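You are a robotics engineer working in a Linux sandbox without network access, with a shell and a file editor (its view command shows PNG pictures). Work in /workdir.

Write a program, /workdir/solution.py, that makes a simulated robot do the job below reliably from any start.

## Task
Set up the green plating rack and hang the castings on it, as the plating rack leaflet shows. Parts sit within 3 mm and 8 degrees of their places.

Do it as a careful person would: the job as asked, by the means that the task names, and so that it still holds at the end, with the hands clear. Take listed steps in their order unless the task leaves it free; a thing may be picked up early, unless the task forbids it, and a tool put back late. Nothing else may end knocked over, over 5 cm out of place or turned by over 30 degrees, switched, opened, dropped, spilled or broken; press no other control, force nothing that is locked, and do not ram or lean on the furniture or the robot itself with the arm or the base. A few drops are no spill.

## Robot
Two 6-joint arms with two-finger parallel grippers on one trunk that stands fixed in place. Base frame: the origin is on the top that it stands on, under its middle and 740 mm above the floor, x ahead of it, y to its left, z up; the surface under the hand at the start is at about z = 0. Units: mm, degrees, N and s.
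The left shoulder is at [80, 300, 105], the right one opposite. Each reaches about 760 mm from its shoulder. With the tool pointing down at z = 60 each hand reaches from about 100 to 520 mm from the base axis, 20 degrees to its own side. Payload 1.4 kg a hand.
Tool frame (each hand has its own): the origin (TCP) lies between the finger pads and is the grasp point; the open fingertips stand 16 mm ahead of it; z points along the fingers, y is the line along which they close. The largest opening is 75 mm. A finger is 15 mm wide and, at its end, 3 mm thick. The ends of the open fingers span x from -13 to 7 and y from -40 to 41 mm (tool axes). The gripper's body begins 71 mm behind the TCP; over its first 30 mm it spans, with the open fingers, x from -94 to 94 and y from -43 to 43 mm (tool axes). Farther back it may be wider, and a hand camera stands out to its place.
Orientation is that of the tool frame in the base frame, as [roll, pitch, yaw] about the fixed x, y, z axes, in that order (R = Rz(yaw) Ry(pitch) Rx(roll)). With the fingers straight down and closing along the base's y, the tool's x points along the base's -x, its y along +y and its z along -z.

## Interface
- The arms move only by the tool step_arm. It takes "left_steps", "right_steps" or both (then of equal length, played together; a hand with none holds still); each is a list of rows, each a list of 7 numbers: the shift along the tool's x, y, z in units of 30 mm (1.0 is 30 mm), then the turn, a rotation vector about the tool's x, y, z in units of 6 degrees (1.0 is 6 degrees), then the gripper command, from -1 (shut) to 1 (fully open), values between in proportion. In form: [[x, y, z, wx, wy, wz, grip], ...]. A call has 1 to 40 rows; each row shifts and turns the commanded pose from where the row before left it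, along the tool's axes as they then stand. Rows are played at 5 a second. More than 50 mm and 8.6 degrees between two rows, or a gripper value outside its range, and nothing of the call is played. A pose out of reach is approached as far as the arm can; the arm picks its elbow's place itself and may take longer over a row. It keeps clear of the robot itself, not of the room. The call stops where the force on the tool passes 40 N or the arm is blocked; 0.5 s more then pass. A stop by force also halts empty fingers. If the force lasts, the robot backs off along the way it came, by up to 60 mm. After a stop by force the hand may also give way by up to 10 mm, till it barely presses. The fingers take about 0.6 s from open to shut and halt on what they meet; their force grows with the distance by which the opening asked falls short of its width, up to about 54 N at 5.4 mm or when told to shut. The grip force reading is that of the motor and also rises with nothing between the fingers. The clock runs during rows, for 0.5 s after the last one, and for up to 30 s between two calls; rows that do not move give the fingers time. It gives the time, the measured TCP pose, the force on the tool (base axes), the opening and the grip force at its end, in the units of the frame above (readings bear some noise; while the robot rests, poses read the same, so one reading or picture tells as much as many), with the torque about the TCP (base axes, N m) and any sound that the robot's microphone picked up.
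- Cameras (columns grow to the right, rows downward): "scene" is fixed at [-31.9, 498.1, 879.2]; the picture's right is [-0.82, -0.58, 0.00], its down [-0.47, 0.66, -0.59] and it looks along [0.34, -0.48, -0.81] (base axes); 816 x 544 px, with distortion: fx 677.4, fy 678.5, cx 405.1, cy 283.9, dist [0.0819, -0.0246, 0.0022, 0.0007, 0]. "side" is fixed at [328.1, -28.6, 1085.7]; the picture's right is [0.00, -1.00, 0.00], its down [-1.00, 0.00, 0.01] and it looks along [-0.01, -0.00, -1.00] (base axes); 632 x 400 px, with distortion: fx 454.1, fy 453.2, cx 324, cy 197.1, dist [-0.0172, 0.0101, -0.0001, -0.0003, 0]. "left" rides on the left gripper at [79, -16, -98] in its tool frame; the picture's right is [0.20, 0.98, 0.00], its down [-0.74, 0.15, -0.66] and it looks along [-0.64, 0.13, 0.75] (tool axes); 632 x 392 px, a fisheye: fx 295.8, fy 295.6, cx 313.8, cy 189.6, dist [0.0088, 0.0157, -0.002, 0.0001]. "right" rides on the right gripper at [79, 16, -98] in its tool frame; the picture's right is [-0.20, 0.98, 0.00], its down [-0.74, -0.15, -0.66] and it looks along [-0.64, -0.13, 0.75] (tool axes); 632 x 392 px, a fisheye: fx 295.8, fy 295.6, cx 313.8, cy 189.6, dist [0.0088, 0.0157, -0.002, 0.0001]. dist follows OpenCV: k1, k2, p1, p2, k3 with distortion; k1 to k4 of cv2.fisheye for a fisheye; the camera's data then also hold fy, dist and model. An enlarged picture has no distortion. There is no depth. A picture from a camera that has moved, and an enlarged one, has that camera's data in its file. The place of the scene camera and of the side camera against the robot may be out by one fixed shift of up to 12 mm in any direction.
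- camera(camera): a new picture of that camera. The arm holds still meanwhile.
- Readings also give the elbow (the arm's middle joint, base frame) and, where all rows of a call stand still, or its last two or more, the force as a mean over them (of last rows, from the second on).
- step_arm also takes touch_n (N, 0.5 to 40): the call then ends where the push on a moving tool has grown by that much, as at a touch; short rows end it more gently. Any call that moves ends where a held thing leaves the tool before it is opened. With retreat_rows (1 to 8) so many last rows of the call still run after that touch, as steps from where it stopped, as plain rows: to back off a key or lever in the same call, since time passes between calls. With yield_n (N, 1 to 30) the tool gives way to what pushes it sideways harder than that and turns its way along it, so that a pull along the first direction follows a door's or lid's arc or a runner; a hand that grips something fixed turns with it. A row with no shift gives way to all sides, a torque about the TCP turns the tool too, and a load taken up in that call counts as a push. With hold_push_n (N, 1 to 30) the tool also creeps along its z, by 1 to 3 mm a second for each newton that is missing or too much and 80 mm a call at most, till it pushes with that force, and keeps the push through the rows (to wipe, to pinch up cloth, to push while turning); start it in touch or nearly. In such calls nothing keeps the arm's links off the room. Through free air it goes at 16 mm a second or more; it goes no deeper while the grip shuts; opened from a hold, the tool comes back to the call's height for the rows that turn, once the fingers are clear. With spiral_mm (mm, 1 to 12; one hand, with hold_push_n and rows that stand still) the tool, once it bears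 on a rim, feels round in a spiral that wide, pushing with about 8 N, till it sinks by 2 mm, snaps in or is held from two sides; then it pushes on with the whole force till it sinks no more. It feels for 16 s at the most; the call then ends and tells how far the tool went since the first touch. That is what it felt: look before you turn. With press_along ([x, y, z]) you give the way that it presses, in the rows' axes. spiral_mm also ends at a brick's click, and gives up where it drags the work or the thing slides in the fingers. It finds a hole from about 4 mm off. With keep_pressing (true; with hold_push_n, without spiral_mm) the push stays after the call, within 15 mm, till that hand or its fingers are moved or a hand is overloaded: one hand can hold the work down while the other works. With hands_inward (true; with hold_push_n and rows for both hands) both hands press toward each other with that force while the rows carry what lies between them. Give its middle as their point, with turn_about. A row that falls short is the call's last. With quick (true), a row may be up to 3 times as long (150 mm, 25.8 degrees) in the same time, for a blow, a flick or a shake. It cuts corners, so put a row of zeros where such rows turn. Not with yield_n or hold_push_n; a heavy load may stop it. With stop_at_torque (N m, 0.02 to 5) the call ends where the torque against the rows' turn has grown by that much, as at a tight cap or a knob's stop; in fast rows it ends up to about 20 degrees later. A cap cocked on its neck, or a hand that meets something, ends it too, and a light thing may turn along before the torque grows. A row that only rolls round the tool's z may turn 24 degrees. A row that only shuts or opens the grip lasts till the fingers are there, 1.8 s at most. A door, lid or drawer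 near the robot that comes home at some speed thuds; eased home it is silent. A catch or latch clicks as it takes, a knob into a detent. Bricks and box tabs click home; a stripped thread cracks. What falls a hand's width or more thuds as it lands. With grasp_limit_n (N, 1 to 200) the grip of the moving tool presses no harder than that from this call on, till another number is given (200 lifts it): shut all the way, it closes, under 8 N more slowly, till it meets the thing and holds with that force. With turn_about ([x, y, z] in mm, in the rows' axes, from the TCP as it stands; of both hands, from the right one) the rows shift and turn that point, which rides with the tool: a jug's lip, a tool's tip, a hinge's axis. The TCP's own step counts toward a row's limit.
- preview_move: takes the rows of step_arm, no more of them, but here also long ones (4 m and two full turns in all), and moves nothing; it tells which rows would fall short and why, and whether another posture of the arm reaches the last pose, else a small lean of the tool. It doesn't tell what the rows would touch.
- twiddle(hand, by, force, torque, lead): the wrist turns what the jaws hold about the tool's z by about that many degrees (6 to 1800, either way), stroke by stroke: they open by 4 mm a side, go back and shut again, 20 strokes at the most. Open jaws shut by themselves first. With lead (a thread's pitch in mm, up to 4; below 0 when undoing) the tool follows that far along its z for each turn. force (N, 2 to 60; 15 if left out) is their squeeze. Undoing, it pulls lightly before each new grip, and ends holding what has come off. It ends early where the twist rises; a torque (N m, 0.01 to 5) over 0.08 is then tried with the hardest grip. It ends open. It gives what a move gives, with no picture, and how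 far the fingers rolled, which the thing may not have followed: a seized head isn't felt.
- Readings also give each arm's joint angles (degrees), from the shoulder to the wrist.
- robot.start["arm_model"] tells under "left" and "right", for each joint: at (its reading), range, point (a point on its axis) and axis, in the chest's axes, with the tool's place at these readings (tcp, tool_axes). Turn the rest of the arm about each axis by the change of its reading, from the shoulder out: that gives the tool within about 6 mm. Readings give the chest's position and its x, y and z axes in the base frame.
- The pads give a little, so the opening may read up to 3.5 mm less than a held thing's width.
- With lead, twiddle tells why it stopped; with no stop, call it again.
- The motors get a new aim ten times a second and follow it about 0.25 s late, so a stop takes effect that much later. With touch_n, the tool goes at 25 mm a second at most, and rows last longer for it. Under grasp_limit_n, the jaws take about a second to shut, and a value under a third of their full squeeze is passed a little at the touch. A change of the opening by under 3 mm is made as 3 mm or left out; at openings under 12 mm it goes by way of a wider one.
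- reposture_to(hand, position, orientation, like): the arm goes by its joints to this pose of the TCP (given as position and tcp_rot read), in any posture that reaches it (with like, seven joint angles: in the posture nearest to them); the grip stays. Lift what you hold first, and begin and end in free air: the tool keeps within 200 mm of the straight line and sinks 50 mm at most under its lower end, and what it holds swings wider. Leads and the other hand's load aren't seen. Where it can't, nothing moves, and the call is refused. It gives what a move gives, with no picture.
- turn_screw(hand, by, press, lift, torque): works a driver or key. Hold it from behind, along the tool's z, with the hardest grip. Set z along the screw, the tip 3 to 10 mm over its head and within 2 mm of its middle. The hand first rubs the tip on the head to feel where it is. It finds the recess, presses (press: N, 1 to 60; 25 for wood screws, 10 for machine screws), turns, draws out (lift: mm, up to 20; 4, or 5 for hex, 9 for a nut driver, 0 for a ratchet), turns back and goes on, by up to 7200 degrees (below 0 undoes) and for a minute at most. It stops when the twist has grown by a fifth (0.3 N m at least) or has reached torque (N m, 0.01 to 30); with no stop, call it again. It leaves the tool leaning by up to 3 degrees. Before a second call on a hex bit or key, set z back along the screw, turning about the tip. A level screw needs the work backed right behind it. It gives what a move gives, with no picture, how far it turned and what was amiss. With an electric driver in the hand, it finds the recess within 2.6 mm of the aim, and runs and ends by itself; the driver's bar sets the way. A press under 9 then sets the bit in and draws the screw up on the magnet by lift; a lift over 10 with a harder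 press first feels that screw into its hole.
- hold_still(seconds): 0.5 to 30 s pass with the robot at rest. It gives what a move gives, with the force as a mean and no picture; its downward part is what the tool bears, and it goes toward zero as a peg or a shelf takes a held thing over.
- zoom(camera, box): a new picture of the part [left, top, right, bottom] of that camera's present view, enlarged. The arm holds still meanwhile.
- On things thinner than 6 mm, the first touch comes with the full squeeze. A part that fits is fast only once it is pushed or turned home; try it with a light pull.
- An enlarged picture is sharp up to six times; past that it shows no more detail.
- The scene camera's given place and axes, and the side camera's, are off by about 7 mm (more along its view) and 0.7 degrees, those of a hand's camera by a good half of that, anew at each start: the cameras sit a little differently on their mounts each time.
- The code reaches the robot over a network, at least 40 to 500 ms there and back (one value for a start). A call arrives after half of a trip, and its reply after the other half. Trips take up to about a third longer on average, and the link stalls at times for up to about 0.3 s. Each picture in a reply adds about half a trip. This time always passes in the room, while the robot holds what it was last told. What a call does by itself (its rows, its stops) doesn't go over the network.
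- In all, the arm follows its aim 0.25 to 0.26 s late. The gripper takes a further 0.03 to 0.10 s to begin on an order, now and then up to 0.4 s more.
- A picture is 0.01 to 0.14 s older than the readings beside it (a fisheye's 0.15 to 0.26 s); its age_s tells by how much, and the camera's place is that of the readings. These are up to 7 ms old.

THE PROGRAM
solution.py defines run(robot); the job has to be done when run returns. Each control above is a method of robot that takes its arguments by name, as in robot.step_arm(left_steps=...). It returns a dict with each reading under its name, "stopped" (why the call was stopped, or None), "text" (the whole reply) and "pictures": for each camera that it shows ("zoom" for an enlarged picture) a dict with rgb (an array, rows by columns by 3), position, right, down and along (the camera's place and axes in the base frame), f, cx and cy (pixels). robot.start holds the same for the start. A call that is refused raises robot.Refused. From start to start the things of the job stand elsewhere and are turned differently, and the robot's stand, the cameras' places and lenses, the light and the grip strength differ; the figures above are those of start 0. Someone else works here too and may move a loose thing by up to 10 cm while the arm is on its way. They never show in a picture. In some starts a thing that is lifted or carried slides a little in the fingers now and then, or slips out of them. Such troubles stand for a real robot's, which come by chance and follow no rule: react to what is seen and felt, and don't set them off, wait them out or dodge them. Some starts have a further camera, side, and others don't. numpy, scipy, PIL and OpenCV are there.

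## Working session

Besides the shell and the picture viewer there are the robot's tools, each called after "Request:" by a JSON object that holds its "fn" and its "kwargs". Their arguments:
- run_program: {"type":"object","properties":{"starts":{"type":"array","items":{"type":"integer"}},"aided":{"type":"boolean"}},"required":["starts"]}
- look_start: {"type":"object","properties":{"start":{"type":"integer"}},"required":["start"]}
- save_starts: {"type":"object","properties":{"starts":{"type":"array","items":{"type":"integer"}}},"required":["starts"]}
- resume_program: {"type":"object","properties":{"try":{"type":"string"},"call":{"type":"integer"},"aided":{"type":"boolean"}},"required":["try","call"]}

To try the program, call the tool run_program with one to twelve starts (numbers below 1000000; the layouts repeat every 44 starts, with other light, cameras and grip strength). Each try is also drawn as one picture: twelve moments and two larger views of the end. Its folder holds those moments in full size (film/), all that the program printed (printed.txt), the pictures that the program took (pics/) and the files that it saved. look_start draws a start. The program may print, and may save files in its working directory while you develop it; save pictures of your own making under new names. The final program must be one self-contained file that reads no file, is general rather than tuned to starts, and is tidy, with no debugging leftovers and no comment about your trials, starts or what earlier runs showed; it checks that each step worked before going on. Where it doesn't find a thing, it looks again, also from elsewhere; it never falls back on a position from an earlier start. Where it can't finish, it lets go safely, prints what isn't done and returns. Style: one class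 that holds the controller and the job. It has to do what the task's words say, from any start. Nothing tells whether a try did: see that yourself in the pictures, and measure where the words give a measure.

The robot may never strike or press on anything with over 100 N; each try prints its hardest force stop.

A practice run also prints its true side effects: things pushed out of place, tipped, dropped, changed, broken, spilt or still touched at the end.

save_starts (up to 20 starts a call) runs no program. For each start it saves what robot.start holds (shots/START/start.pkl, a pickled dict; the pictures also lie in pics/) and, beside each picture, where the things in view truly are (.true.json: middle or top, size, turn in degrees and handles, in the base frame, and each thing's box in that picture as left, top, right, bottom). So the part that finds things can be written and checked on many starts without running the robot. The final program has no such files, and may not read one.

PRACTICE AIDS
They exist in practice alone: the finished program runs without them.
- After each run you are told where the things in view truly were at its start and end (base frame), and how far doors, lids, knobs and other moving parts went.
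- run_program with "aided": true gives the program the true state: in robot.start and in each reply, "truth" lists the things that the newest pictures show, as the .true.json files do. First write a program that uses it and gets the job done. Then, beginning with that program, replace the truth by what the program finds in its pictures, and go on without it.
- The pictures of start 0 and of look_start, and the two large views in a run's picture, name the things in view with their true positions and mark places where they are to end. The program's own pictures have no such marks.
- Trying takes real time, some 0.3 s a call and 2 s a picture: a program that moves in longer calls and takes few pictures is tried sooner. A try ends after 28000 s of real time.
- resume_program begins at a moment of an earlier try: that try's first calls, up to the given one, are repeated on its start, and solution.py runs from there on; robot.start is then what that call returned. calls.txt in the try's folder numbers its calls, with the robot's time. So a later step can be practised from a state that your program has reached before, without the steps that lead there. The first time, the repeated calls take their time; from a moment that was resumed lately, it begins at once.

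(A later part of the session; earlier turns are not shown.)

```bash
cd /workdir && sed -n 1,300p src/p4.py
```

```text
    # ------------------------------------------------------------ looking

    def camera_pose(self, name):
        if name in self.fixed:
            return self.fixed[name]
        arm = self.arms[name == 'right']
        return self.tool_pose(arm) @ arm.mount

    def raw_pixels(self, name, points):
        """Where points lie in a camera's own, distorted picture, and which of them are inside it."""
        lens, local = self.lenses[name], apply(inv(self.camera_pose(name)), points)
        local[:, 2] = np.maximum(local[:, 2], norm(local[:, :2], axis=1) / (1.1 if name in self.fixed else 5))
        matrix = np.array([[lens['f'], 0, lens['cx']], [0, lens.get('fy', lens['f']), lens['cy']], [0, 0, 1.]])
        dist = np.array(lens.get('dist', np.zeros(5)), float)
        model = cv2.fisheye if len(dist) == 4 else cv2
        at = model.projectPoints(local[:, None], np.zeros(3), np.zeros(3), matrix, dist)[0][:, 0]
        return at, ((at > 0) & (at < lens['rgb'].shape[1::-1])).all(1)

    def take_view(self, name, middle, size, focal_limit=np.inf, before=None):
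        """An enlarged picture of that part of the camera's own."""
        whole = np.array(self.lenses[name]['rgb'].shape[1::-1])
        largest = whole if name in self.fixed else whole[[1, 1]]
        size = largest * np.clip((size / largest).max(), whole[0] / 6 / largest[0], 1)
        corner = np.clip(middle - size / 2, 0, whole - size)
        picture = self.robot.zoom(camera=name, box=[int(v) for v in (*corner, *(corner + size))])['pictures']['zoom']
        scale = min(1., focal_limit / picture['f'])
        view = Bag(name=name, rgb=cv2.resize(picture['rgb'], None, fx=scale, fy=scale, interpolation=cv2.INTER_AREA),
                   f=picture['f'] * scale, centre=(np.array([picture['cx'], picture['cy']]) + .5) * scale - .5,
                   pose=self.camera_pose(name), cache={})
        view.hidden = self.robot_mask(view, before=before)
        return view

    def robot_mask(self, view, postures=None, before=None):
        """What the robot covers in a view, as it stands or with these arms, joint readings and tool poses."""
        postures = postures or [(arm, arm.q, self.tool_pose(arm)) for arm in self.arms]
        balls = np.vstack([MAST] + [self.body_balls(arm, q, tool, 0, 0)
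                                    for arm, q, tool in postures if arm.name != view.name])
        balls = balls[(balls[:, 3] > 15) & (apply(inv(view.pose), balls[:, :3])[:, 2] > balls[:, 3])]
        hulls = balls[:, None, :3] + balls[:, None, 3:] * 1.15 * unit([*CORNERS, *np.eye(3), *-np.eye(3)])
        mask = paint(view, hulls, before=before)
        for arm, _, tool in postures:
            mask |= grown(paint(view, hand_shape(arm.opening).hulls, tool),
                          1.5 + view.f / norm((tool - view.pose)[:3, 3]))
        return mask

    def look_at(self, name, points, margin, detail=5):
        """A view of these points and so many mm around them, with at most `detail` pixels a mm."""
        at, inside = self.raw_pixels(name, points)
        if not inside.any():
            inside[:] = True
        camera = self.camera_pose(name)[:3, 3]
        rays = np.asarray(points)[inside] - camera
        distance, farthest = np.percentile(norm(rays, axis=1), [50, 100])
        low, high = at[inside].min(0), at[inside].max(0)
        return self.take_view(name, (low + high) / 2, high - low + 2 * margin * self.lenses[name]['f'] / distance,
                              detail * distance, camera + unit(rays.mean(0)) * farthest)

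    def wide_views(self, name):
        width, height = self.lenses[name]['rgb'].shape[1::-1]
        middles = [width / 2] if name in self.fixed else [.37 * width, .63 * width]
        return [self.take_view(name, np.array([x, height / 2]), np.array([width, height])) for x in middles]

    def masked(self, view, *shown, margin=2):
        """What the robot and the known things, other than tray, block and those `shown`, cover in a view."""
        mask = np.zeros_like(view.hidden)
        for thing in self.things:
            if SHAPES[thing.kind].colour != 'pale' and all(thing is not x for x in shown):
                paint(view, SHAPES[thing.kind].hulls, thing.pose, mask)
        return grown(mask, margin) | view.hidden

    def masked_for(self, view, part):
        """What hides a part in a view, or would be taken for it."""
        mask, colour = np.zeros_like(view.hidden), SHAPES[part.kind].colour
        for thing in self.things:
            if thing is not part:
                shape = SHAPES[thing.kind]
                alike = colour == shape.colour or {colour, shape.colour} == {'copper', 'gold'}
                paint(view, shape.hulls, thing.pose, mask, None if alike else part.pose[:3, 3])
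        return grown(mask, 2) | view.hidden

    def carry_along(self):
        """Brings up to date the poses of the rack, of what is on it and of what the hands hold."""
        self.rack.pose = frame(*self.errors[-3:-1], rz=self.errors[-1])
        for thing in self.things:
            if thing.seat or thing is self.fallen:
                thing.pose = self.rack.pose @ thing.on_rack
        for arm in self.arms:
            if arm.held:
                arm.held.pose = self.tool_pose(arm) @ arm.hold

    # ------------------------------------------------------------ the rack as a gauge

    def doubt_rack(self, shift, turn):
        self.errors_cov[-3:, -3:] += np.diag(np.square([shift, shift, turn]))

    def move_rack_to(self, pose):
        self.errors[-3:] = *pose[:2, 3], heading(pose)
        self.doubt_rack(8, 2)
        self.carry_along()

    def find_rack(self):
        """Looks for the frame anywhere on the table."""
        for y in (0, 150, -200):
            self.uncover(frame(350, y))
            for name in sorted(self.fixed, reverse=True):
                guesses = rack_guesses(self.wide_views(name)[0], .55)
                for guess in guesses:
                    view = self.look_at(name, apply(guess, SHAPES['frame'].balls[:, :3]), 40)
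                    found = best_fit(view, SHAPES['frame'], guesses, [9, 9, 9, .7, .7, 4], view.hidden)
                    if found.score > .6 and found.score * found.count > 190:
                        self.move_rack_to(found.pose)
                        return
        raise Setback('the rack is not to be seen')

    def check_rack(self):
        """Looks for the frame anew if the last overviews don't show it where it was."""
        fits = [fit(view, SHAPES['frame'], self.rack.pose, spread([2.5, 2.5, .5, .1, .1, .5]),
                    self.masked(view, self.rack), (4, 3))
                for view in self.overviews]
        found = max(fits, key=lambda found: found.count)
        if found.count > 150 and (found.score < .6 or norm((found.pose - self.rack.pose)[:3, 3]) > 6):
            self.find_rack()

    def gauge_shape(self):
        """The frame together with the bars that sit in it."""
        frame_shape, bar = SHAPES['frame'], SHAPES['bar']
        shifts = [thing.seat.pose[:3, 3] for thing in self.seated('bar')]
        edges = bar.edges[abs(bar.edges[:, 1]) < 96][::2]
        return union([Bag(edges=frame_shape.edges, hulls=frame_shape.hulls, boxes=[])]
                     + [Bag(edges=edges + np.r_[shift, np.zeros(10)], hulls=bar.hulls + shift, boxes=[])
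                        for shift in shifts], 'green')

    def error_rows(self, pose_for):
        """How a pose that depends on the errors moves with each of them."""
        back = inv(pose_for(self.errors))
        return np.array([twist(back @ pose_for(self.errors + nudge)) / .05
                         for nudge in .05 * np.eye(len(self.errors))]).T

    def correct_arm(self, arm, seen, surveyed):
        """Corrects an arm's errors by how far from its surveyed place the hand sees a point."""
        rider = inv(self.tool_pose(arm)) @ frame(*seen)
        rows = self.error_rows(lambda errors: self.tool_pose(arm, errors=errors) @ rider)[:3]
        weight, miss = inv(rows @ self.errors_cov @ rows.T + np.diag(np.square([2.5, 2.5, 1.2]))), surveyed - seen
        gain = self.errors_cov @ rows.T @ weight
        self.errors += gain @ miss / max(1, np.sqrt(miss @ weight @ miss / 15))
        self.errors_cov -= gain @ rows @ self.errors_cov
        self.carry_along()

    def sight_rack(self, arm, near=None):
        """Measures the rack with a hand's camera, which corrects both the rack's pose and the arm's errors."""
        arm.trim = np.eye(4)
        self.carry_along()
        points, lens = apply(self.rack.pose, SHAPES['frame'].balls[:, :3]), self.lenses[arm.name]
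        if near is None:
            at, inside = self.raw_pixels(arm.name, points)
            column = np.clip(at[inside, 0].mean() - lens['cx'], -70, 70) if inside.any() else 0
            view = self.take_view(arm.name, np.array([lens['cx'] + column, lens['cy']]), np.full(2, np.inf))
        else:
            points = np.vstack([points[norm(points - near, axis=1) < 135], near + 25 * CORNERS])
            view = self.look_at(arm.name, points, 8)
        shape = self.gauge_shape()

        def seen(errors):
            return inv(self.tool_pose(arm, errors=errors) @ arm.mount) @ frame(*errors[-3:-1], rz=errors[-1])

        before = self.errors.copy(), self.errors_cov.copy()
        for doubt, noise in (((.2, .05), .4), ((1, .3), 1.2), ((6, 2), 1.2), (None, 1.2)):
            if doubt:
                self.doubt_rack(*doubt)
            else:
                self.move_rack_to(best_fit(view, shape, rack_guesses(view), [6, 6, 2, .5, .5, 4], view.hidden).pose)
            rows = self.error_rows(seen)
            cov = rows @ self.errors_cov @ rows.T + spread([noise] * 3 + [noise / 3] * 3, inv(seen(self.errors)))
            found = fit(view, shape, self.rack.pose, cov, self.masked(view, self.rack, *self.seated('bar')),
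                        (20, 15, 11, 8, 6, 4, 3, 3))
            change = twist(inv(self.rack.pose) @ found.pose)
            if found.score > .55 and found.count > 40 and change @ inv(cov) @ change < 30:
                gain = self.errors_cov @ rows.T @ inv(cov)
                self.errors += gain @ change
                self.errors_cov -= gain @ (cov - found.cov) @ gain.T
                self.carry_along()
                view.pose = self.rack.pose @ inv(found.pose) @ view.pose
                arm.trim = inv(self.tool_pose(arm)) @ view.pose @ inv(arm.mount)
                self.carry_along()
                return view
        self.errors, self.errors_cov = before
        self.carry_along()
        raise Setback(f'the {arm.name} hand does not see the rack where it was')

    def sight_fingers(self, arm):
        """Measures how a hand's camera sits on it."""
        shape, tool = hand_shape(arm.opening), self.tool_pose(arm)
        view = self.look_at(arm.name, apply(tool, shape.edges[:, :3]), 13)
        carry, nothing = carrier(arm.mount), np.zeros_like(view.hidden)
        cov = carry @ arm.mount_cov @ carry.T
        loose = cov + spread([.2, .2, .6, .05, .05, .05], arm.mount)
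        starts = [slide(view, shape, tool @ frame(*depth * arm.mount[:3, 2]), loose, nothing)
                  for depth in np.linspace(-4.5, 4.5, 15) * np.sqrt(arm.mount_cov[2, 2])]
        found = fit(view, shape, tool, loose, nothing, (16, 12, 9, 7, 5, 4, 3),
                    max(starts, key=lambda start: start[0])[1])
        if found.score > .6:
            gain = cov @ inv(loose)
            arm.mount = inv(frame(*gain @ twist(inv(tool) @ found.pose))) @ arm.mount
            arm.mount_cov = inv(carry) @ (cov - gain @ (loose - found.cov) @ gain.T) @ inv(carry).T

    def viewpoints(self, arm):
        """Postures, well clear of everything and unlike each other, from which a hand sees the whole rack."""
        others = self.robot_balls([self.other(arm)])
        rng, middle, good = np.random.default_rng(0), apply(self.rack.pose, [0, 0, 110]), []
        for q in rng.uniform([-75, -22, 70, 25, -45, -80], [75, 25, 125, 82, 45, 80], (2500, 6)):
            tool = self.tool_pose(arm, q)
            seen = apply(inv(tool @ arm.mount), middle)
            if 230 < norm(seen) < 430 and (abs(seen[:2] / seen[2] - [0, -.15]) < [.45, .25]).all() and seen[2] > 0:
                balls = self.body_balls(arm, q, tool, 75)
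                midway = (middle[1] + 300 * arm.side) / 2
                sideways = abs(balls[:, 1] - midway).max() - abs(middle[1] - midway)
                if balls[:, 2].min() > 105 and sideways < 90 and balls[:, 0].max() < middle[0] + 30 \
                        and self.gap(balls, others - [0, 0, 0, 20], enough=45) >= 45:
                    good.append(q)
        chosen = sorted(good, key=lambda q: norm(q - arm.q))[:1]
        while good and len(chosen) < 7:
            chosen.append(max(good, key=lambda q: min(norm(q - taken) for taken in chosen)))
        return chosen

    def calibrate_arm(self, arm):
        sightings = 0
        for q in self.viewpoints(arm):
            try:
                self.travel(arm, q, 75)
                if arm.mount_cov[2, 2] > .5 ** 2:
                    self.sight_fingers(arm)
                self.sight_rack(arm)
                sightings += 1
            except Setback as setback:
                print(setback)
            if sightings == 5:
                break
        self.park(arm)

    def gauged_view(self, name):
        """A fixed camera's view of the rack, with the camera's pose measured against it; None if that fails."""
        view = self.look_at(name, apply(self.rack.pose, SHAPES['frame'].balls[:, :3]), 30)
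        cov = spread([8, 8, 10, .6, .6, .6], inv(self.rack.pose) @ view.pose)
        found = fit(view, self.gauge_shape(), self.rack.pose, cov, self.masked(view, self.rack, *self.seated('bar')))
        view.pose = self.rack.pose @ inv(found.pose) @ view.pose
        view.marks = np.float32(project(view, apply(self.rack.pose, CORNERS[1::2] * PLATE)))
        return view if found.score > .5 and found.count > 200 else None

    def views_all_round(self):
        """Views of the rack from the fixed cameras and from two places with each hand, all measured against it."""
        sightings = []

        def look_from(arm, q):
            self.travel(arm, q, 75)
            sightings.append((self.sight_rack(arm), self.rack.pose))

        for arm in self.arms:
            for q in self.viewpoints(arm)[:2]:
                self.attempt(look_from, arm, q)
            self.uncover(self.rack.pose)
        sightings += [(view, self.rack.pose) for name in self.fixed if (view := self.gauged_view(name))]
        for view, rack in sightings:
            view.pose = self.rack.pose @ inv(rack) @ view.pose
        return [view for view, _ in sightings]

    # ------------------------------------------------------------ finding the loose parts

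    def loose(self, kind):
        return [thing for thing in self.things if thing.kind == kind and not thing.seat]

    def seated(self, kind):
        return [thing for thing in self.things if thing.kind == kind and thing.seat]

    def missing(self, kind):
        return sum(seat.kind == kind for seat in self.seats) - sum(thing.kind == kind for thing in self.things)

    def is_wanted(self, kind, pose):
        """Whether a part seen there would be a new one, at a place that the hands have not found empty twice."""
        return (self.missing(kind) > 0 and all(norm((thing.pose - pose)[:3, 3]) > 15 for thing in self.loose(kind))
                and sum(norm(place - pose[:3, 3]) < 10 for place in self.empty_places) < 2)

    def note(self, kind, pose):
        self.things.append(Bag(kind=kind, pose=pose, seat=None, on_rack=None, lead=1.))

    def note_seated(self, thing):
        self.things += [thing] * (not thing.seat.thing)
        thing.seat.thing = thing

    def forget(self, thing):
        self.things = [other for other in self.things if other is not thing]
        self.in_doubt = True
        self.bar_lost |= thing.kind == 'bar'
        if thing.seat:
            thing.seat.thing = None

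    def top_under(self, point):
        """The height of the tray, the block, the rack's plate or the table at a point."""
        tops = [(thing.pose, SHAPES[thing.kind].half * [1, 1, 2]) for thing in self.loose('tray') + self.loose('block')]
        return next((size[2] for pose, size in tops + [(self.rack.pose, PLATE)]
                     if (abs(apply(inv(pose), point)) < size)[:2].all()), 0.)
```

```bash
cd /workdir && ls runs/083_start599; cat runs/083_start599/printed.txt | head -50; ls runs/083_start599/pics | head; ls shots | head -60 | tr '\n' ' '
```

```text
calls.txt
film
film.png
pics
printed.txt
solution.py
the bar has shifted in the right hand
no ring can be taken
no ring can be taken
no ring can be taken
no ring can be taken
no ring can be taken
no ring can be taken
no ring can be taken
no ring can be taken
no ring can be taken
no ring can be taken
no ring can be taken
no ring can be taken
no medium hoop can be taken
no medium hoop can be taken
no medium hoop can be taken
no medium hoop can be taken
no medium hoop can be taken
no medium hoop can be taken
no medium hoop can be taken
no medium hoop can be taken
no medium hoop can be taken
no medium hoop can be taken
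no medium hoop can be taken
no medium hoop can be taken
no large hoop can be taken
no large hoop can be taken
no large hoop can be taken
no large hoop can be taken
no large hoop can be taken
no large hoop can be taken
no large hoop can be taken
no large hoop can be taken
no large hoop can be taken
no large hoop can be taken
no large hoop can be taken
no large hoop can be taken
something is in the way to the hook
not done: a ring is missing from the rack
not done: a ring is missing from the rack
not done: a ring is missing from the rack
not done: a ring is missing from the rack
not done: a medium hoop is missing from the rack
not done: a medium hoop is missing from the rack
not done: a medium hoop is missing from the rack
not done: a medium hoop is missing from the rack
not done: a large hoop is missing from the rack
not done: a large hoop is missing from the rack
not done: a large hoop is missing from the rack
not done: a large hoop is missing from the rack
000_left.json
000_left.png
000_right.json
000_right.png
000_scene.json
000_scene.png
000_side.json
000_side.png
001_zoom.json
001_zoom.png
0 1 10 1003 102 11 12 123457 13 135 14 147 15 16 17 18 180 19 192 2 20 20456 21 22 23 2311 237 24 25 250001 26 27 28 282 29 3 30 31 32 327 33 333333 34 35 36 37 372 38 39 4 40 41 42 43 440011 44009 4407 445 45 45678 
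```

```bash
cd /workdir && ls shots/27/pics; python3 -c "
import json
for n in ['scene']:
    d=json.load(open(f'shots/27/pics/000_{n}.true.json'))
    L=d if isinstance(d,list) else d.get('things',d)
    for t in L: print({k:v for k,v in t.items() if k not in ('box',)})
"; sed -n 480,542p src/p4.py
```

```text
000_left.json
000_left.png
000_left.true.json
000_right.json
000_right.png
000_right.true.json
000_scene.json
000_scene.png
000_scene.true.json
000_side.json
000_side.png
000_side.true.json
{'name': 'plating rack frame', 'centre': [404.0, 41.0, 108.0], 'size': [250.0, 170.0, 215.0], 'yaw': 92.0, 'tilt': 0, 'foot_top_z': [0.0, 215.0]}
{'name': 'pronged bar', 'centre': [300.0, 217.0, 9.0], 'size': [231.0, 28.0, 18.0], 'yaw': 2.0, 'tilt': 0, 'foot_top_z': [0.0, 18.0]}
{'name': 'pronged bar', 'centre': [303.0, 276.0, 9.0], 'size': [231.0, 28.0, 18.0], 'yaw': -1.0, 'tilt': 0, 'foot_top_z': [0.0, 18.0]}
{'name': 'pronged bar', 'centre': [432.0, 355.0, 9.0], 'size': [231.0, 28.0, 18.0], 'yaw': 2.0, 'tilt': 0, 'foot_top_z': [0.0, 18.0]}
{'name': 'cast ring', 'centre': [236.0, -54.0, 12.0], 'size': [23.0, 7.0, 23.0], 'yaw': 134.0, 'tilt': 0, 'foot_top_z': [0.0, 23.0]}
{'name': 'cast ring', 'centre': [473.0, -137.0, 12.0], 'size': [23.0, 7.0, 23.0], 'yaw': -180.0, 'tilt': 0, 'foot_top_z': [0.0, 23.0]}
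{'name': 'cast ring', 'centre': [440.0, -305.0, 12.0], 'size': [23.0, 7.0, 23.0], 'yaw': 119.0, 'tilt': 0, 'foot_top_z': [0.0, 23.0]}
{'name': 'cast ring', 'centre': [265.0, -95.0, 12.0], 'size': [23.0, 7.0, 23.0], 'yaw': 122.0, 'tilt': 0, 'foot_top_z': [0.0, 23.0]}
{'name': 'cast medium hoop', 'centre': [300.0, -206.0, 20.0], 'size': [30.0, 7.0, 30.0], 'yaw': -90.0, 'tilt': 0, 'foot_top_z': [5.0, 35.0]}
{'name': 'cast medium hoop', 'centre': [340.0, -206.0, 20.0], 'size': [30.0, 7.0, 30.0], 'yaw': -90.0, 'tilt': 0, 'foot_top_z': [5.0, 35.0]}
{'name': 'cast medium hoop', 'centre': [380.0, -205.0, 20.0], 'size': [30.0, 7.0, 30.0], 'yaw': -90.0, 'tilt': 0, 'foot_top_z': [5.0, 35.0]}
{'name': 'cast medium hoop', 'centre': [420.0, -205.0, 20.0], 'size': [30.0, 7.0, 30.0], 'yaw': -90.0, 'tilt': 0, 'foot_top_z': [5.0, 35.0]}
{'name': 'cast large hoop', 'centre': [300.0, -150.0, 23.0], 'size': [36.0, 7.0, 36.0], 'yaw': -90.0, 'tilt': 0, 'foot_top_z': [5.0, 41.0]}
{'name': 'cast large hoop', 'centre': [340.0, -150.0, 23.0], 'size': [36.0, 7.0, 36.0], 'yaw': -90.0, 'tilt': 0, 'foot_top_z': [5.0, 41.0]}
{'name': 'cast large hoop', 'centre': [380.0, -149.0, 23.0], 'size': [36.0, 7.0, 36.0], 'yaw': -90.0, 'tilt': 0, 'foot_top_z': [5.0, 41.0]}
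{'name': 'cast large hoop', 'centre': [420.0, -149.0, 23.0], 'size': [36.0, 7.0, 36.0], 'yaw': -90.0, 'tilt': 0, 'foot_top_z': [5.0, 41.0]}
            outside, nearest = ndimage.distance_transform_edt(~clutter, return_indices=True)
            labels = ndimage.label(clutter)[0]
            self.clutter_depth = inside - outside * MAP_CELL
            self.clutter_tall = np.isin(labels, labels[inside > 36])[tuple(nearest)] & (MAP_CELLS[..., 0] > 130)

    def overview(self, name):
        """A fixed camera's whole view, which is kept for the map."""
        wide = self.wide_views(name)[0]
        wide.bare, wide.taken, wide.plain = table_and_clutter(wide)
        wide.known = wide.hidden.copy()
        self.overviews = self.overviews[-5:] + [wide]
        return wide

    def survey(self):
        """Looks afresh, from one stance of the arms after another, until every loose part is known."""
        self.things = [thing for thing in self.things if thing.seat or thing.kind not in PARTS]
        self.overviews, self.in_doubt, self.fallen = [], False, None
        hands = [arm.name for arm in self.arms]
        stances = [(None, self.fixed), ((-45, 45), [*self.fixed, *hands]), ((0, 0), [*hands, *self.fixed]),
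                   ((-75, 75), hands), ((40, -40), [*hands, *self.fixed]), ((75, 0), self.fixed)]
        for number, (swings, names) in enumerate(stances):
            if swings:
                for arm, swing in zip(self.arms, swings):
                    self.attempt(self.park, arm, swing)
            else:
                self.uncover(self.rack.pose)
            wides = {name: [self.overview(name)] for name in names if name in self.fixed}
            if not swings:
                self.check_rack()
                if self.bar_lost:
                    self.find_fallen_bar()
            for name in names:
                for wide in wides.get(name) or self.wide_views(name):
                    self.find_parts(wide)
                    if not any(self.missing(kind) for kind in PARTS) and (self.loose('block') or number > 1):
                        self.map_clutter()
                        return
        self.empty_places, self.searched_all = [], True

    def raise_arm(self, arm):
        self.take_as_aim(arm, arm.q)
        self.get_in_step(arm)
        self.sight_fingers(arm)
        self.drive(arm, [arm.q + [0, -22, 0, 0, 0, 0], PARKED - [0, 0, 15, 0, 0, 0], PARKED])

    def get_ready(self):
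        """Finds the rack, and calibrates the arms and the cameras on it."""
        for name in self.fixed:
            self.overview(name)
        self.map_walls()
        self.find_rack()
        self.things = [self.rack]
        self.calibrate()

    def calibrate(self):
        for arm in self.arms:
            self.calibrate_arm(arm)
        self.map_clutter()
        self.uncover(self.rack.pose)
        for name in self.fixed:
            if view := self.gauged_view(name):
                self.fixed[name] = view.pose
```

View /workdir/runs/083_start599/pics/000_side.png

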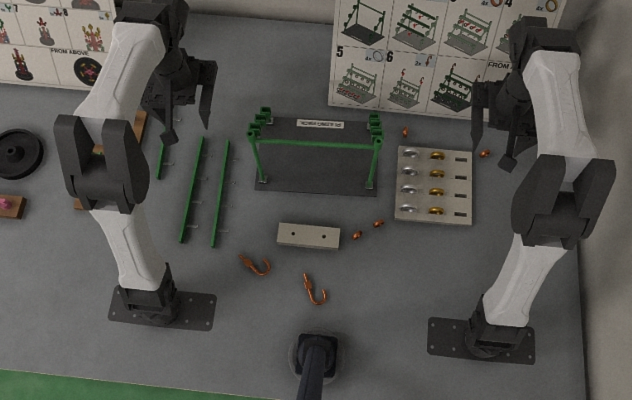

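```bash
cd /workdir && grep -n "^PLATE\|^POST_\|^POCKET\|^CORNERS" src/p*.py; cat > g4.py <<'E'
exec(open('g3.py').read().split("for k in range(9)")[0])
corners = CORNERS[[0, 2, 6, 4, 0]] * PLATE * [1, 1, 0]
print(corners, j.errors[-3:], SHAPES['tray'].half, SHAPES['block'].half)
rim = np.linspace(corners[:-1], corners[1:], 24).reshape(-1, 3)
def room_around(rack,margin=16):
    balls = np.c_[apply(rack, rim)[:, :2], np.full((len(rim), 2), [8, margin])]
    return j.gaps(balls, np.vstack([MAST, FEET]) + [0, 0, 0, 90], [j.rack, *j.seated('bar')], 0.)
need=room_around(j.rack.pose);print(need)
for post, direction in itertools.product(POST_GRASPS, range(0, 360, 20)):
    poses=dragged(j.rack.pose,post,direction)
    g=np.min([room_around(p) for p in poses],0)
    ok=(g>=need-1).all()
    print(post,direction,poses[-1][:2,3],round(heading(poses[-1])),g,ok, ok and bool(j.best_stroke(post,poses)))
E
python3 g4.py
```

```text
src/p1.py:6:CORNERS = np.array(list(itertools.product((-1., 1.), repeat=3)))
src/p1.py:67:POCKETS = [(-59.9, 77.06), (-14.9, 127.06), (30.1, 177.06)]  # x and top, from the low bar to the top bar
src/p1.py:68:POCKET_DEPTH = 15.
src/p1.py:69:PLATE = np.array([85., 125., 4.])  # half its length and width, and its thickness
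src/p1.py:70:POST_X, POST_Y, POST_TOP = 64., 108., 215.
src/p3.py:169:POST_GRASPS = {(POST_X, y, 0): [grasp(frame(POST_X, y, 50, rz=way), tilt, -2, 5, 7.5, abs(tilt - 55) / 15)
src/p3.py:178:POST_OPENING = 32.
[[ -85. -125.   -0.]
 [ -85.  125.   -0.]
 [  85.  125.   -0.]
 [  85. -125.   -0.]
 [ -85. -125.   -0.]] [ 408.1   37.6 -178.2] [79.8 75.8  5.8] [59.9 19.9  9.9]
[ 0. -8.  0.  0.  0.  0.  0.  0.  0.  0.  0.  0.  0.  0.]
(64.0, 108.0, 0) 0 [440.5  49.8] -163 [  0.   -8.    0.  -47.9   0.    0.    0.    0.    0.    0.    0.    0.    0.    0. ] False False
(64.0, 108.0, 0) 20 [444.   69.7] -166 [  0.   -8.    0.  -44.6   0.    0.    0.    0.    0.    0.    0.    0.    0.    0. ] False False
(64.0, 108.0, 0) 40 [443.8  85.1] -171 [  0.  -8.   0. -38.   0.   0.   0.   0.   0.   0.   0.   0.   0.   0.] False False
(64.0, 108.0, 0) 60 [439.4  93.4] -178 [  0.  -8.   0. -20.   0.   0.   0.   0.   0.   0.   0.   0.   0.   0.] False False
(64.0, 108.0, 0) 80 [430.5  93.6] 176 [  0.  -8.   0. -20.   0.   0.   0.   0.   0.   0.   0.   0.   0.   0.] False False
(64.0, 108.0, 0) 100 [417.7  86.3] 170 [  0.  -8.   0. -20.   0.   0.   0.   0.   0.   0.   0.   0.   0.   0.] False False
(64.0, 108.0, 0) 120 [402.8  73.2] 167 [  0.  -8.   0. -20.   0.   0.   0.   0.   0.   0.   0.   0.   0.   0.] False False
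(64.0, 108.0, 0) 140 [388.3  56.5] 165 [ 0. -8.  0.  0.  0.  0.  0.  0.  0.  0.  0.  0.  0.  0.] True False
(64.0, 108.0, 0) 160 [376.3  38. ] 165 [ 0.  -8.   0.  -7.1  0.   0.   0.   0.   0.   0.   0.   0.   0.   0. ] False False
(64.0, 108.0, 0) 180 [368.8  19.7] 168 [  0.   -8.    0.   -8.    0.    0.    0.    0.   -7.4   0.    0.  -15.8   0.    0. ] False False
(64.0, 108.0, 0) 200 [366.5   3.2] 172 [  0.   -8.    0.  -20.    0.    0.    0.    0.  -19.9   0.    0.  -16.5   0.    0. ] False False
(64.0, 108.0, 0) 220 [369.3  -9.9] 176 [  0.   -8.    0.  -28.    0.    0.    0.    0.  -20.    0.    0.  -10.7  -1.1   0. ] False False
(64.0, 108.0, 0) 240 [376.7 -18.2] -179 [  0.   -8.    0.  -31.5   0.    0.    0.    0.  -20.    0.    0.    0.  -14.1   0. ] False False
(64.0, 108.0, 0) 260 [387.3 -20.7] -173 [  0.   -8.    0.  -41.3   0.    0.    0.    0.  -20.    0.    0.    0.  -17.5   0. ] False False
(64.0, 108.0, 0) 280 [399.8 -16.8] -169 [  0.   -8.    0.  -41.3   0.    0.    0.    0.  -20.    0.    0.    0.  -15.9   0. ] False False
(64.0, 108.0, 0) 300 [412.6  -6.7] -165 [  0.   -8.    0.  -34.8   0.    0.    0.    0.  -20.    0.    0.    0.   -7.3   0. ] False False
(64.0, 108.0, 0) 320 [424.2   8.9] -162 [  0.   -8.    0.  -34.8   0.    0.    0.    0.  -20.    0.    0.    0.    0.    0. ] False False
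(64.0, 108.0, 0) 340 [433.7  28.5] -161 [  0.   -8.    0.  -44.6   0.    0.    0.    0.   -4.1   0.    0.    0.    0.    0. ] False False
(64.0, -108.0, 0) 0 [442.3  23.7] 167 [  0.   -8.    0.  -20.    0.    0.    0.    0.    0.    0.    0.    0.   -1.6   0. ] False False
(64.0, -108.0, 0) 20 [434.8  44.5] 165 [ 0.  -8.   0.  -7.1  0.   0.   0.   0.   0.   0.   0.   0.   0.   0. ] False False
(64.0, -108.0, 0) 40 [424.5  64. ] 165 [ 0. -8.  0.  0.  0.  0.  0.  0.  0.  0.  0.  0.  0.  0.] True False
(64.0, -108.0, 0) 60 [412.1  79.7] 168 [  0.  -8.   0. -20.   0.   0.   0.   0.   0.   0.   0.   0.   0.   0.] False False
(64.0, -108.0, 0) 80 [398.8  90.1] 171 [  0.  -8.   0. -24.   0.   0.   0.   0.   0.   0.   0.   0.   0.   0.] False False
(64.0, -108.0, 0) 100 [385.9  94.3] 176 [  0.  -8.   0. -24.   0.   0.   0.   0.   0.   0.   0.   0.   0.   0.] False False
(64.0, -108.0, 0) 120 [374.9  92.2] -179 [  0.  -8.   0. -20.   0.   0.   0.   0.   0.   0.   0.   0.   0.   0.] False False
(64.0, -108.0, 0) 140 [367.3  84.4] -174 [ 0. -8.  0. -8.  0.  0.  0.  0.  0.  0.  0.  0.  0.  0.] False False
(64.0, -108.0, 0) 160 [364.4  71.9] -169 [ 0.  -8.   0.  -8.   0.   0.   0.   0.   0.  -2.9  0.   0.   0.   0. ] False False
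(64.0, -108.0, 0) 180 [366.8  56. ] -165 [  0.   -8.    0.  -10.3   0.    0.    0.    0.    0.   -8.8   0.    0.    0.    0. ] False False
(64.0, -108.0, 0) 200 [374.5  38.3] -162 [  0.   -8.    0.  -10.3   0.    0.    0.    0.    0.  -10.9   0.    0.    0.    0. ] False False
(64.0, -108.0, 0) 220 [386.9  20.5] -161 [  0.   -8.    0.   -8.    0.    0.    0.    0.  -12.1  -6.6   0.    0.    0.    0. ] False False
(64.0, -108.0, 0) 240 [402.2   4.3] -163 [  0.  -8.   0. -28.   0.   0.   0.   0. -20.   0.   0.   0.   0.   0.] False False
(64.0, -108.0, 0) 260 [418.   -8.6] -166 [  0.   -8.    0.  -38.    0.    0.    0.    0.  -20.    0.    0.    0.  -11.2   0. ] False False
(64.0, -108.0, 0) 280 [431.8 -16.3] -171 [  0.   -8.    0.  -38.    0.    0.    0.    0.  -20.    0.    0.    0.  -19.3   0. ] False False
(64.0, -108.0, 0) 300 [441.6 -16.9] -177 [  0.   -8.    0.  -31.5   0.    0.    0.    0.  -20.    0.    0.    0.  -16.1   0. ] False False
(64.0, -108.0, 0) 320 [446.3  -9.7] 176 [  0.   -8.    0.  -24.    0.    0.    0.    0.  -20.    0.    0.    0.  -18.1   0. ] False False
(64.0, -108.0, 0) 340 [446.3   4.6] 171 [  0.   -8.    0.  -28.    0.    0.    0.    0.   -8.7   0.    0.    0.  -15.2   0. ] False False
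```

```bash
cd /workdir && cat > g5.py <<'E'
exec(open('g3.py').read().split("for k in range(9)")[0])
im=np.zeros(j.clutter_depth.shape+(3,),np.uint8)+60
im[j.clutter_depth>0]=(0,0,255);im[(j.clutter_depth>0)&j.clutter_tall]=(0,255,255)
for t in j.things:
    p=apply(t.pose,SHAPES[t.kind].balls[:,:3]); im[map_cells(p)]=(0,255,0)
cv2.imwrite('m.png',cv2.resize(im[::-1,::-1],None,fx=2,fy=2,interpolation=0))
post=(64.,108.,0);poses=dragged(j.rack.pose,post,140)
riders=[j.rack,*j.seated('bar')]
for arm, g in itertools.product(j.arms, POST_GRASPS[post]):
    racks = poses[[0, 0, -1, -1]]
    tools = racks @ g.pose @ [frame(z=-back * STRAIGHT_IN[0]) for back in (1, 0, 0, 1)]
    path = angles_for(arm.side, tools) - j.errors[arm.part][:6]
    if leeway(path).min()>0:
        o=[]
        for rack,tool,q in zip(racks,tools,path):
            balls = j.body_balls(arm, q, tool, POST_OPENING)
            o.append([j.body_gap(arm,q),j.gap(balls,MAST,riders),min(gap_to(SHAPES[r.kind], rack @ inv(j.rack.pose) @ r.pose, balls, 6.) for r in riders)])
        print(arm.name,tools[1][:3,2]*10,round(leeway(path).min()),np.min(o,0))
E
python3 g5.py; sed -n 455,484p src/p4.py; sed -n 60,100p src/p1.py
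```

```text
left [-3.9 -7.2 -5.7] 4 [149.7  10.  -40.7]
left [-1.9 -8.  -5.7] 30 [152.2  10.  -48.1]
left [ 0.3 -8.2 -5.7] 34 [146.1  10.  -43.6]
left [ 2.4 -7.8 -5.7] 45 [130.   -4.  -28.7]
left [ 4.3 -7.  -5.7] 38 [111.5  -4.9 -14.9]
left [ 6.  -5.6 -5.7] 34 [102.5  -4.9  -9.9]
left [ 7.2 -3.9 -5.7] 35 [103.6  -4.9  -2.6]
left [ 8.  -1.9 -5.7] 40 [77.7 -4.9 -2.6]
left [ 8.2  0.3 -5.7] 32 [57.8 -0.7 -2.6]
left [ 7.8  2.4 -5.7] 22 [63.1 10.  -2.6]
left [-3.2 -5.9 -7.4] 10 [152.2  10.  -39.9]
left [-1.5 -6.5 -7.4] 29 [152.2  10.  -29.8]
left [ 0.2 -6.7 -7.4] 45 [152.2  10.  -42. ]
left [ 1.9 -6.4 -7.4] 55 [147.2  10.  -28.3]
left [ 3.5 -5.7 -7.4] 52 [141.   10.  -22.7]
left [ 4.9 -4.6 -7.4] 50 [125.2  10.  -19.2]
left [ 5.9 -3.2 -7.4] 50 [126.   10.  -22.2]
left [ 6.5 -1.5 -7.4] 52 [ 94.1  10.  -15.7]
left [ 6.7  0.2 -7.4] 39 [ 77.1  10.  -10.8]
left [ 6.4  1.9 -7.4] 19 [ 81.9  10.  -11.7]
left [-2.1 -9.  -3.7] 17 [150.2 -15.1 -43.2]
left [ 0.3 -9.3 -3.7] 21 [130.8 -15.1 -41.4]
left [ 2.7 -8.9 -3.7] 34 [102.1 -15.1 -30.9]
left [ 4.9 -7.9 -3.7] 24 [ 72.1 -36.    0.8]
left [ 6.8 -6.4 -3.7] 20 [ 57.9 -37.1   6. ]
left [ 8.2 -4.4 -3.7] 20 [ 59.7 -28.    6. ]
left [ 9.  -2.1 -3.7] 26 [ 76.9 -20.    6. ]
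left [ 9.3  0.3 -3.7] 19 [ 57.3 -23.6   6. ]
left [ 8.9  2.7 -3.7] 15 [ 62.6 -15.1   6. ]
right [ 8.  -1.9 -5.7] 8 [101.2  -4.9  -2.6]
right [ 8.2  0.3 -5.7] 29 [67.8 -4.9 -2.6]
right [ 7.8  2.4 -5.7] 31 [54.1 -0.7 -2.6]
right [ 7.   4.3 -5.7] 27 [67.1 10.  -2.6]
right [ 5.6  6.  -5.7] 27 [80.9 10.  -2.6]
right [ 3.9  7.2 -5.7] 25 [69.3  0.  -2.9]
right [ 1.9  8.  -5.7] 26 [ 78.8 -17.4  -5.9]
right [-0.3  8.2 -5.7] 31 [ 96.1 -45.  -13.5]
right [-2.4  7.8 -5.7] 25 [117.5 -71.5 -22.5]
right [-4.3  7.  -5.7] 2 [139.6 -40.6 -24.5]
right [ 5.9 -3.2 -7.4] 2 [124.1  10.  -22.2]
right [ 6.5 -1.5 -7.4] 18 [116.3  10.  -15.7]
right [ 6.7  0.2 -7.4] 34 [ 86.9  10.  -10.8]
right [ 6.4  1.9 -7.4] 44 [ 73.6  10.  -11.7]
right [ 5.7  3.5 -7.4] 42 [ 85.4  10.  -14.5]
right [ 4.6  4.9 -7.4] 42 [102.4  10.  -16.6]
right [ 3.2  5.9 -7.4] 40 [ 88.8  10.  -22.2]
right [ 1.5  6.5 -7.4] 41 [ 96.5   1.2 -26.4]
right [-0.2  6.7 -7.4] 44 [117.3 -26.5 -20.8]
right [-1.9  6.4 -7.4] 29 [137.  -52.3 -21.4]
right [-3.5  5.7 -7.4] 12 [147.1 -22.  -17.9]
right [ 9.3  0.3 -3.7] 16 [ 64.5 -23.6   6. ]
right [ 8.9  2.7 -3.7] 17 [ 48.2 -23.6   6. ]
right [ 7.9  4.9 -3.7] 12 [ 28.8 -15.1   6. ]
right [ 6.4  6.8 -3.7] 12 [ 30.1 -15.1   6. ]
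right [ 4.4  8.2 -3.7] 10 [ 22.6 -15.1   6. ]
right [ 2.1  9.  -3.7] 12 [ 28.1 -39.    6. ]
right [-0.3  9.3 -3.7] 17 [ 54.4 -64.3   0.5]
right [-2.7  8.9 -3.7] 10 [ 91.8 -89.2  -2.7]
    def map_walls(self):
        """Takes a wall to stand wherever the bare table is seen to end at a wide, plain surface."""
        bare = ndimage.binary_opening(self.seen_cells(view.bare for view in self.overviews), np.ones((5, 5)))
        self.plain |= ndimage.binary_opening(self.seen_cells(view.plain for view in self.overviews), np.ones((12, 12)))
        sides = ConvexHull(np.vstack([HOME_GROUND, MAP_CELLS[bare][:, :2]])).equations
        beyond = MAP_CELLS[..., :2] @ sides[:, :2].T + sides[:, 2]
        farthest = beyond.max(-1, keepdims=True)
        strips = (abs(farthest - 120) < 110) & (beyond > farthest - 15)
        self.walls = sides[strips[self.plain].sum(0) > .07 * strips.sum((0, 1))]

    def map_clutter(self):
        """Maps where no fixed camera sees the bare table: leaflets, walls and whatever else stands about."""
        self.map_walls()
        for view in self.overviews:
            paint(view, [CORNERS * (PLATE + [6, 4, 1])], self.rack.pose, view.known)
            for thing in self.things:
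                view.known |= grown(paint(view, SHAPES[thing.kind].hulls, thing.pose), 4)
        bare = self.seen_cells(view.bare for view in self.overviews)
        self.open_table = ndimage.binary_erosion(ndimage.binary_closing(bare, np.ones((8, 8))), iterations=2)
        taken = self.seen_cells(view.taken & (view.known == 0) for view in self.overviews)
        clutter = cv2.morphologyEx((taken & ~bare).astype(np.uint8), cv2.MORPH_OPEN, np.ones((2, 2), np.uint8))
        clutter = ndimage.binary_fill_holes(cv2.morphologyEx(clutter, cv2.MORPH_CLOSE, np.ones((5, 5), np.uint8)))
        clutter = ndimage.binary_opening(clutter, np.ones((4, 4)))
        if clutter.any():
            inside = ndimage.distance_transform_edt(clutter) * MAP_CELL
            outside, nearest = ndimage.distance_transform_edt(~clutter, return_indices=True)
            labels = ndimage.label(clutter)[0]
            self.clutter_depth = inside - outside * MAP_CELL
            self.clutter_tall = np.isin(labels, labels[inside > 36])[tuple(nearest)] & (MAP_CELLS[..., 0] > 130)

    sparse = np.unique((edges[:, :3] / 6).round(), axis=0, return_index=True)[1]
    return Bag(edges=edges, hulls=hulls, colour=colour, coloured_from=coloured_from, sheen=sheen,
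               middle=(low + high) / 2, half=(high - low) / 2, balls=edges[sparse][:, [0, 1, 2, 12]],
               box_poses=np.array([inv(pose) for pose, _ in boxes]), box_sizes=np.array([size for _, size in boxes]))


# The rack's frame has its origin under the middle of its plate, x to the back and y to the left.
POCKETS = [(-59.9, 77.06), (-14.9, 127.06), (30.1, 177.06)]  # x and top, from the low bar to the top bar
POCKET_DEPTH = 15.
PLATE = np.array([85., 125., 4.])  # half its length and width, and its thickness
POST_X, POST_Y, POST_TOP = 64., 108., 215.
PRONGS = (-78., -26., 26., 78.)
RADIUS = {'ring': 11.7, 'medium hoop': 15., 'large hoop': 18.}
WALL = 2.3


def rack_shape():
    pieces = [rod([63.9, -POST_Y, 190.3], [63.9, POST_Y, 190.3], 3.7)]
    rail_tops = [(x + 5.8, top - 19) for x, top in POCKETS[1:]] + [(67.2, 187.3)]
    for side in (-1, 1):
        y = side * POST_Y
        pieces += [rod([POST_X, y, 12], [POST_X, y, 193], 3.77), rod([-69.2, y, 12], [-58.4, y, 58], 3.77),
                   rod([POST_X, y, 193.3], [POST_X, y, POST_TOP], 6.76, 2, ends=True)]
        for (x, top), (rail_x, rail_z) in zip(POCKETS, rail_tops):
            pieces += [brick([x - 7.46, side * 100.1, top - 22.7], [x + 7.46, side * 119.8, top]),
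                       rod([x + 6.3, y, top - 19], [rail_x, y, rail_z], 3.77)]
        for x in (-70, POST_X):
            pieces[0].boxes += brick([x - 8, y - 8, 0], [x + 8, y + 8, 10]).boxes
    pieces[0].boxes += brick(PLATE * [-1, -1, -2], PLATE).boxes
    return union(pieces, 'green')


def bar_shape(with_body, with_prongs):
    """Origin in its middle, y along it, prongs toward -x; with the edges of its green body, its bare prongs or both."""
    body = [brick([-3, -115.5, -9], [3, 115.5, 9], 2, .9)]
    prongs = [brick([-25, y - 2.5, -9], [end, y + 2.5, top], 1.5, .2)
              for y in PRONGS for end, top in ((-3, -7), (-23.4, -3.5))]
    for piece in body * (not with_body) + prongs * (not with_prongs):
        piece.edges = piece.edges[:0]
    shape = union(body + prongs, 'green', -3.1, .27 * with_prongs)
    shape.balls = np.vstack([shape.balls, [[x, y, -6.5, 2.5] for x in (-22.5, -13) for y in PRONGS]])
```

View /workdir/m.png

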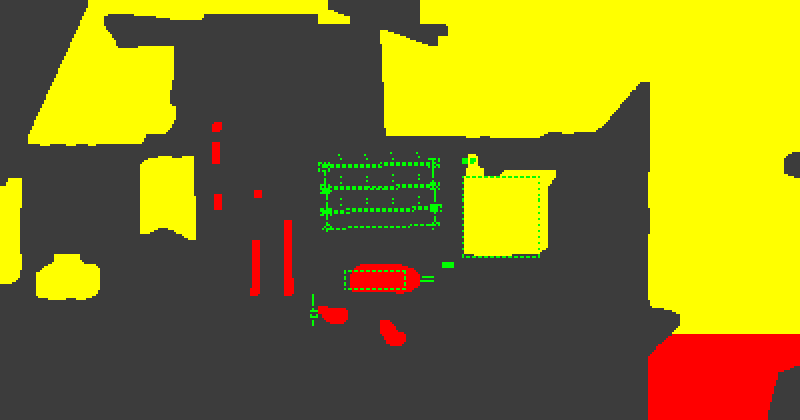

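```bash
cd /workdir && cat > e1.py <<'E'
from ed import rep, span
rep('''POST_GRASPS = {(POST_X, y, 0): [grasp(frame(POST_X, y, 50, rz=way), tilt, -2, 5, 7.5, abs(tilt - 55) / 15)
                                for tilt in (55, 42, 68) for way in range(0, 360, 15)] for y in (POST_Y, -POST_Y)}''',
'''POST_GRASPS = {(POST_X, y, 0): [grasp(frame(POST_X, y, height, rz=way), tilt, -2, 5, 7.5, height / 20)
                                for height, tilt in ((52, 62), (68, 60), (80, 62)) for way in range(0, 360, 15)]
               for y in (POST_Y, -POST_Y)}''')
E
python3 e1.py; cat > g3.py <<'E'
exec(open('g2.py').read().split("if __name__")[0])
j.things=[j.rack]
cl=(j.clutter_depth>0)&~((MAP_CELLS[...,0]<505)&(abs(MAP_CELLS[...,1]-30)<370))&j.clutter_tall
j.clutter_depth=(ndimage.distance_transform_edt(cl)-ndimage.distance_transform_edt(~cl))*4;j.clutter_tall[:]=True
for s in j.seats[:3]:
    s.thing=Bag(kind='bar',pose=j.rack.pose@s.pose,seat=s,on_rack=s.pose);j.things.append(s.thing)
j.things+=[Bag(kind=k,pose=p,seat=None) for k,p in [('tray',frame(364,-205)),('block',frame(238,30,rz=90)),('ring',frame(240,-57,12)),('ring',frame(269,-98,12)),('ring',frame(477,-140,12)),('hook',frame(170,140,6,rx=90))]]
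for k in range(12):
    t=time.time();s=j.first_stroke(-1)
    if not s: print('none',time.time()-t);break
    j.move_rack_to(j.rack.pose@s.way[-1]);print(s.arm.name,s.grasp.pose[:3,3],s.grasp.pose[:3,2],j.errors[-3:],round(averted(j.rack.pose,-1)),round(time.time()-t,1),flush=True)
    if averted(j.rack.pose,-1)<28: break
E
timeout 500 python3 g3.py
```

```text
none 69.49293923377991
```

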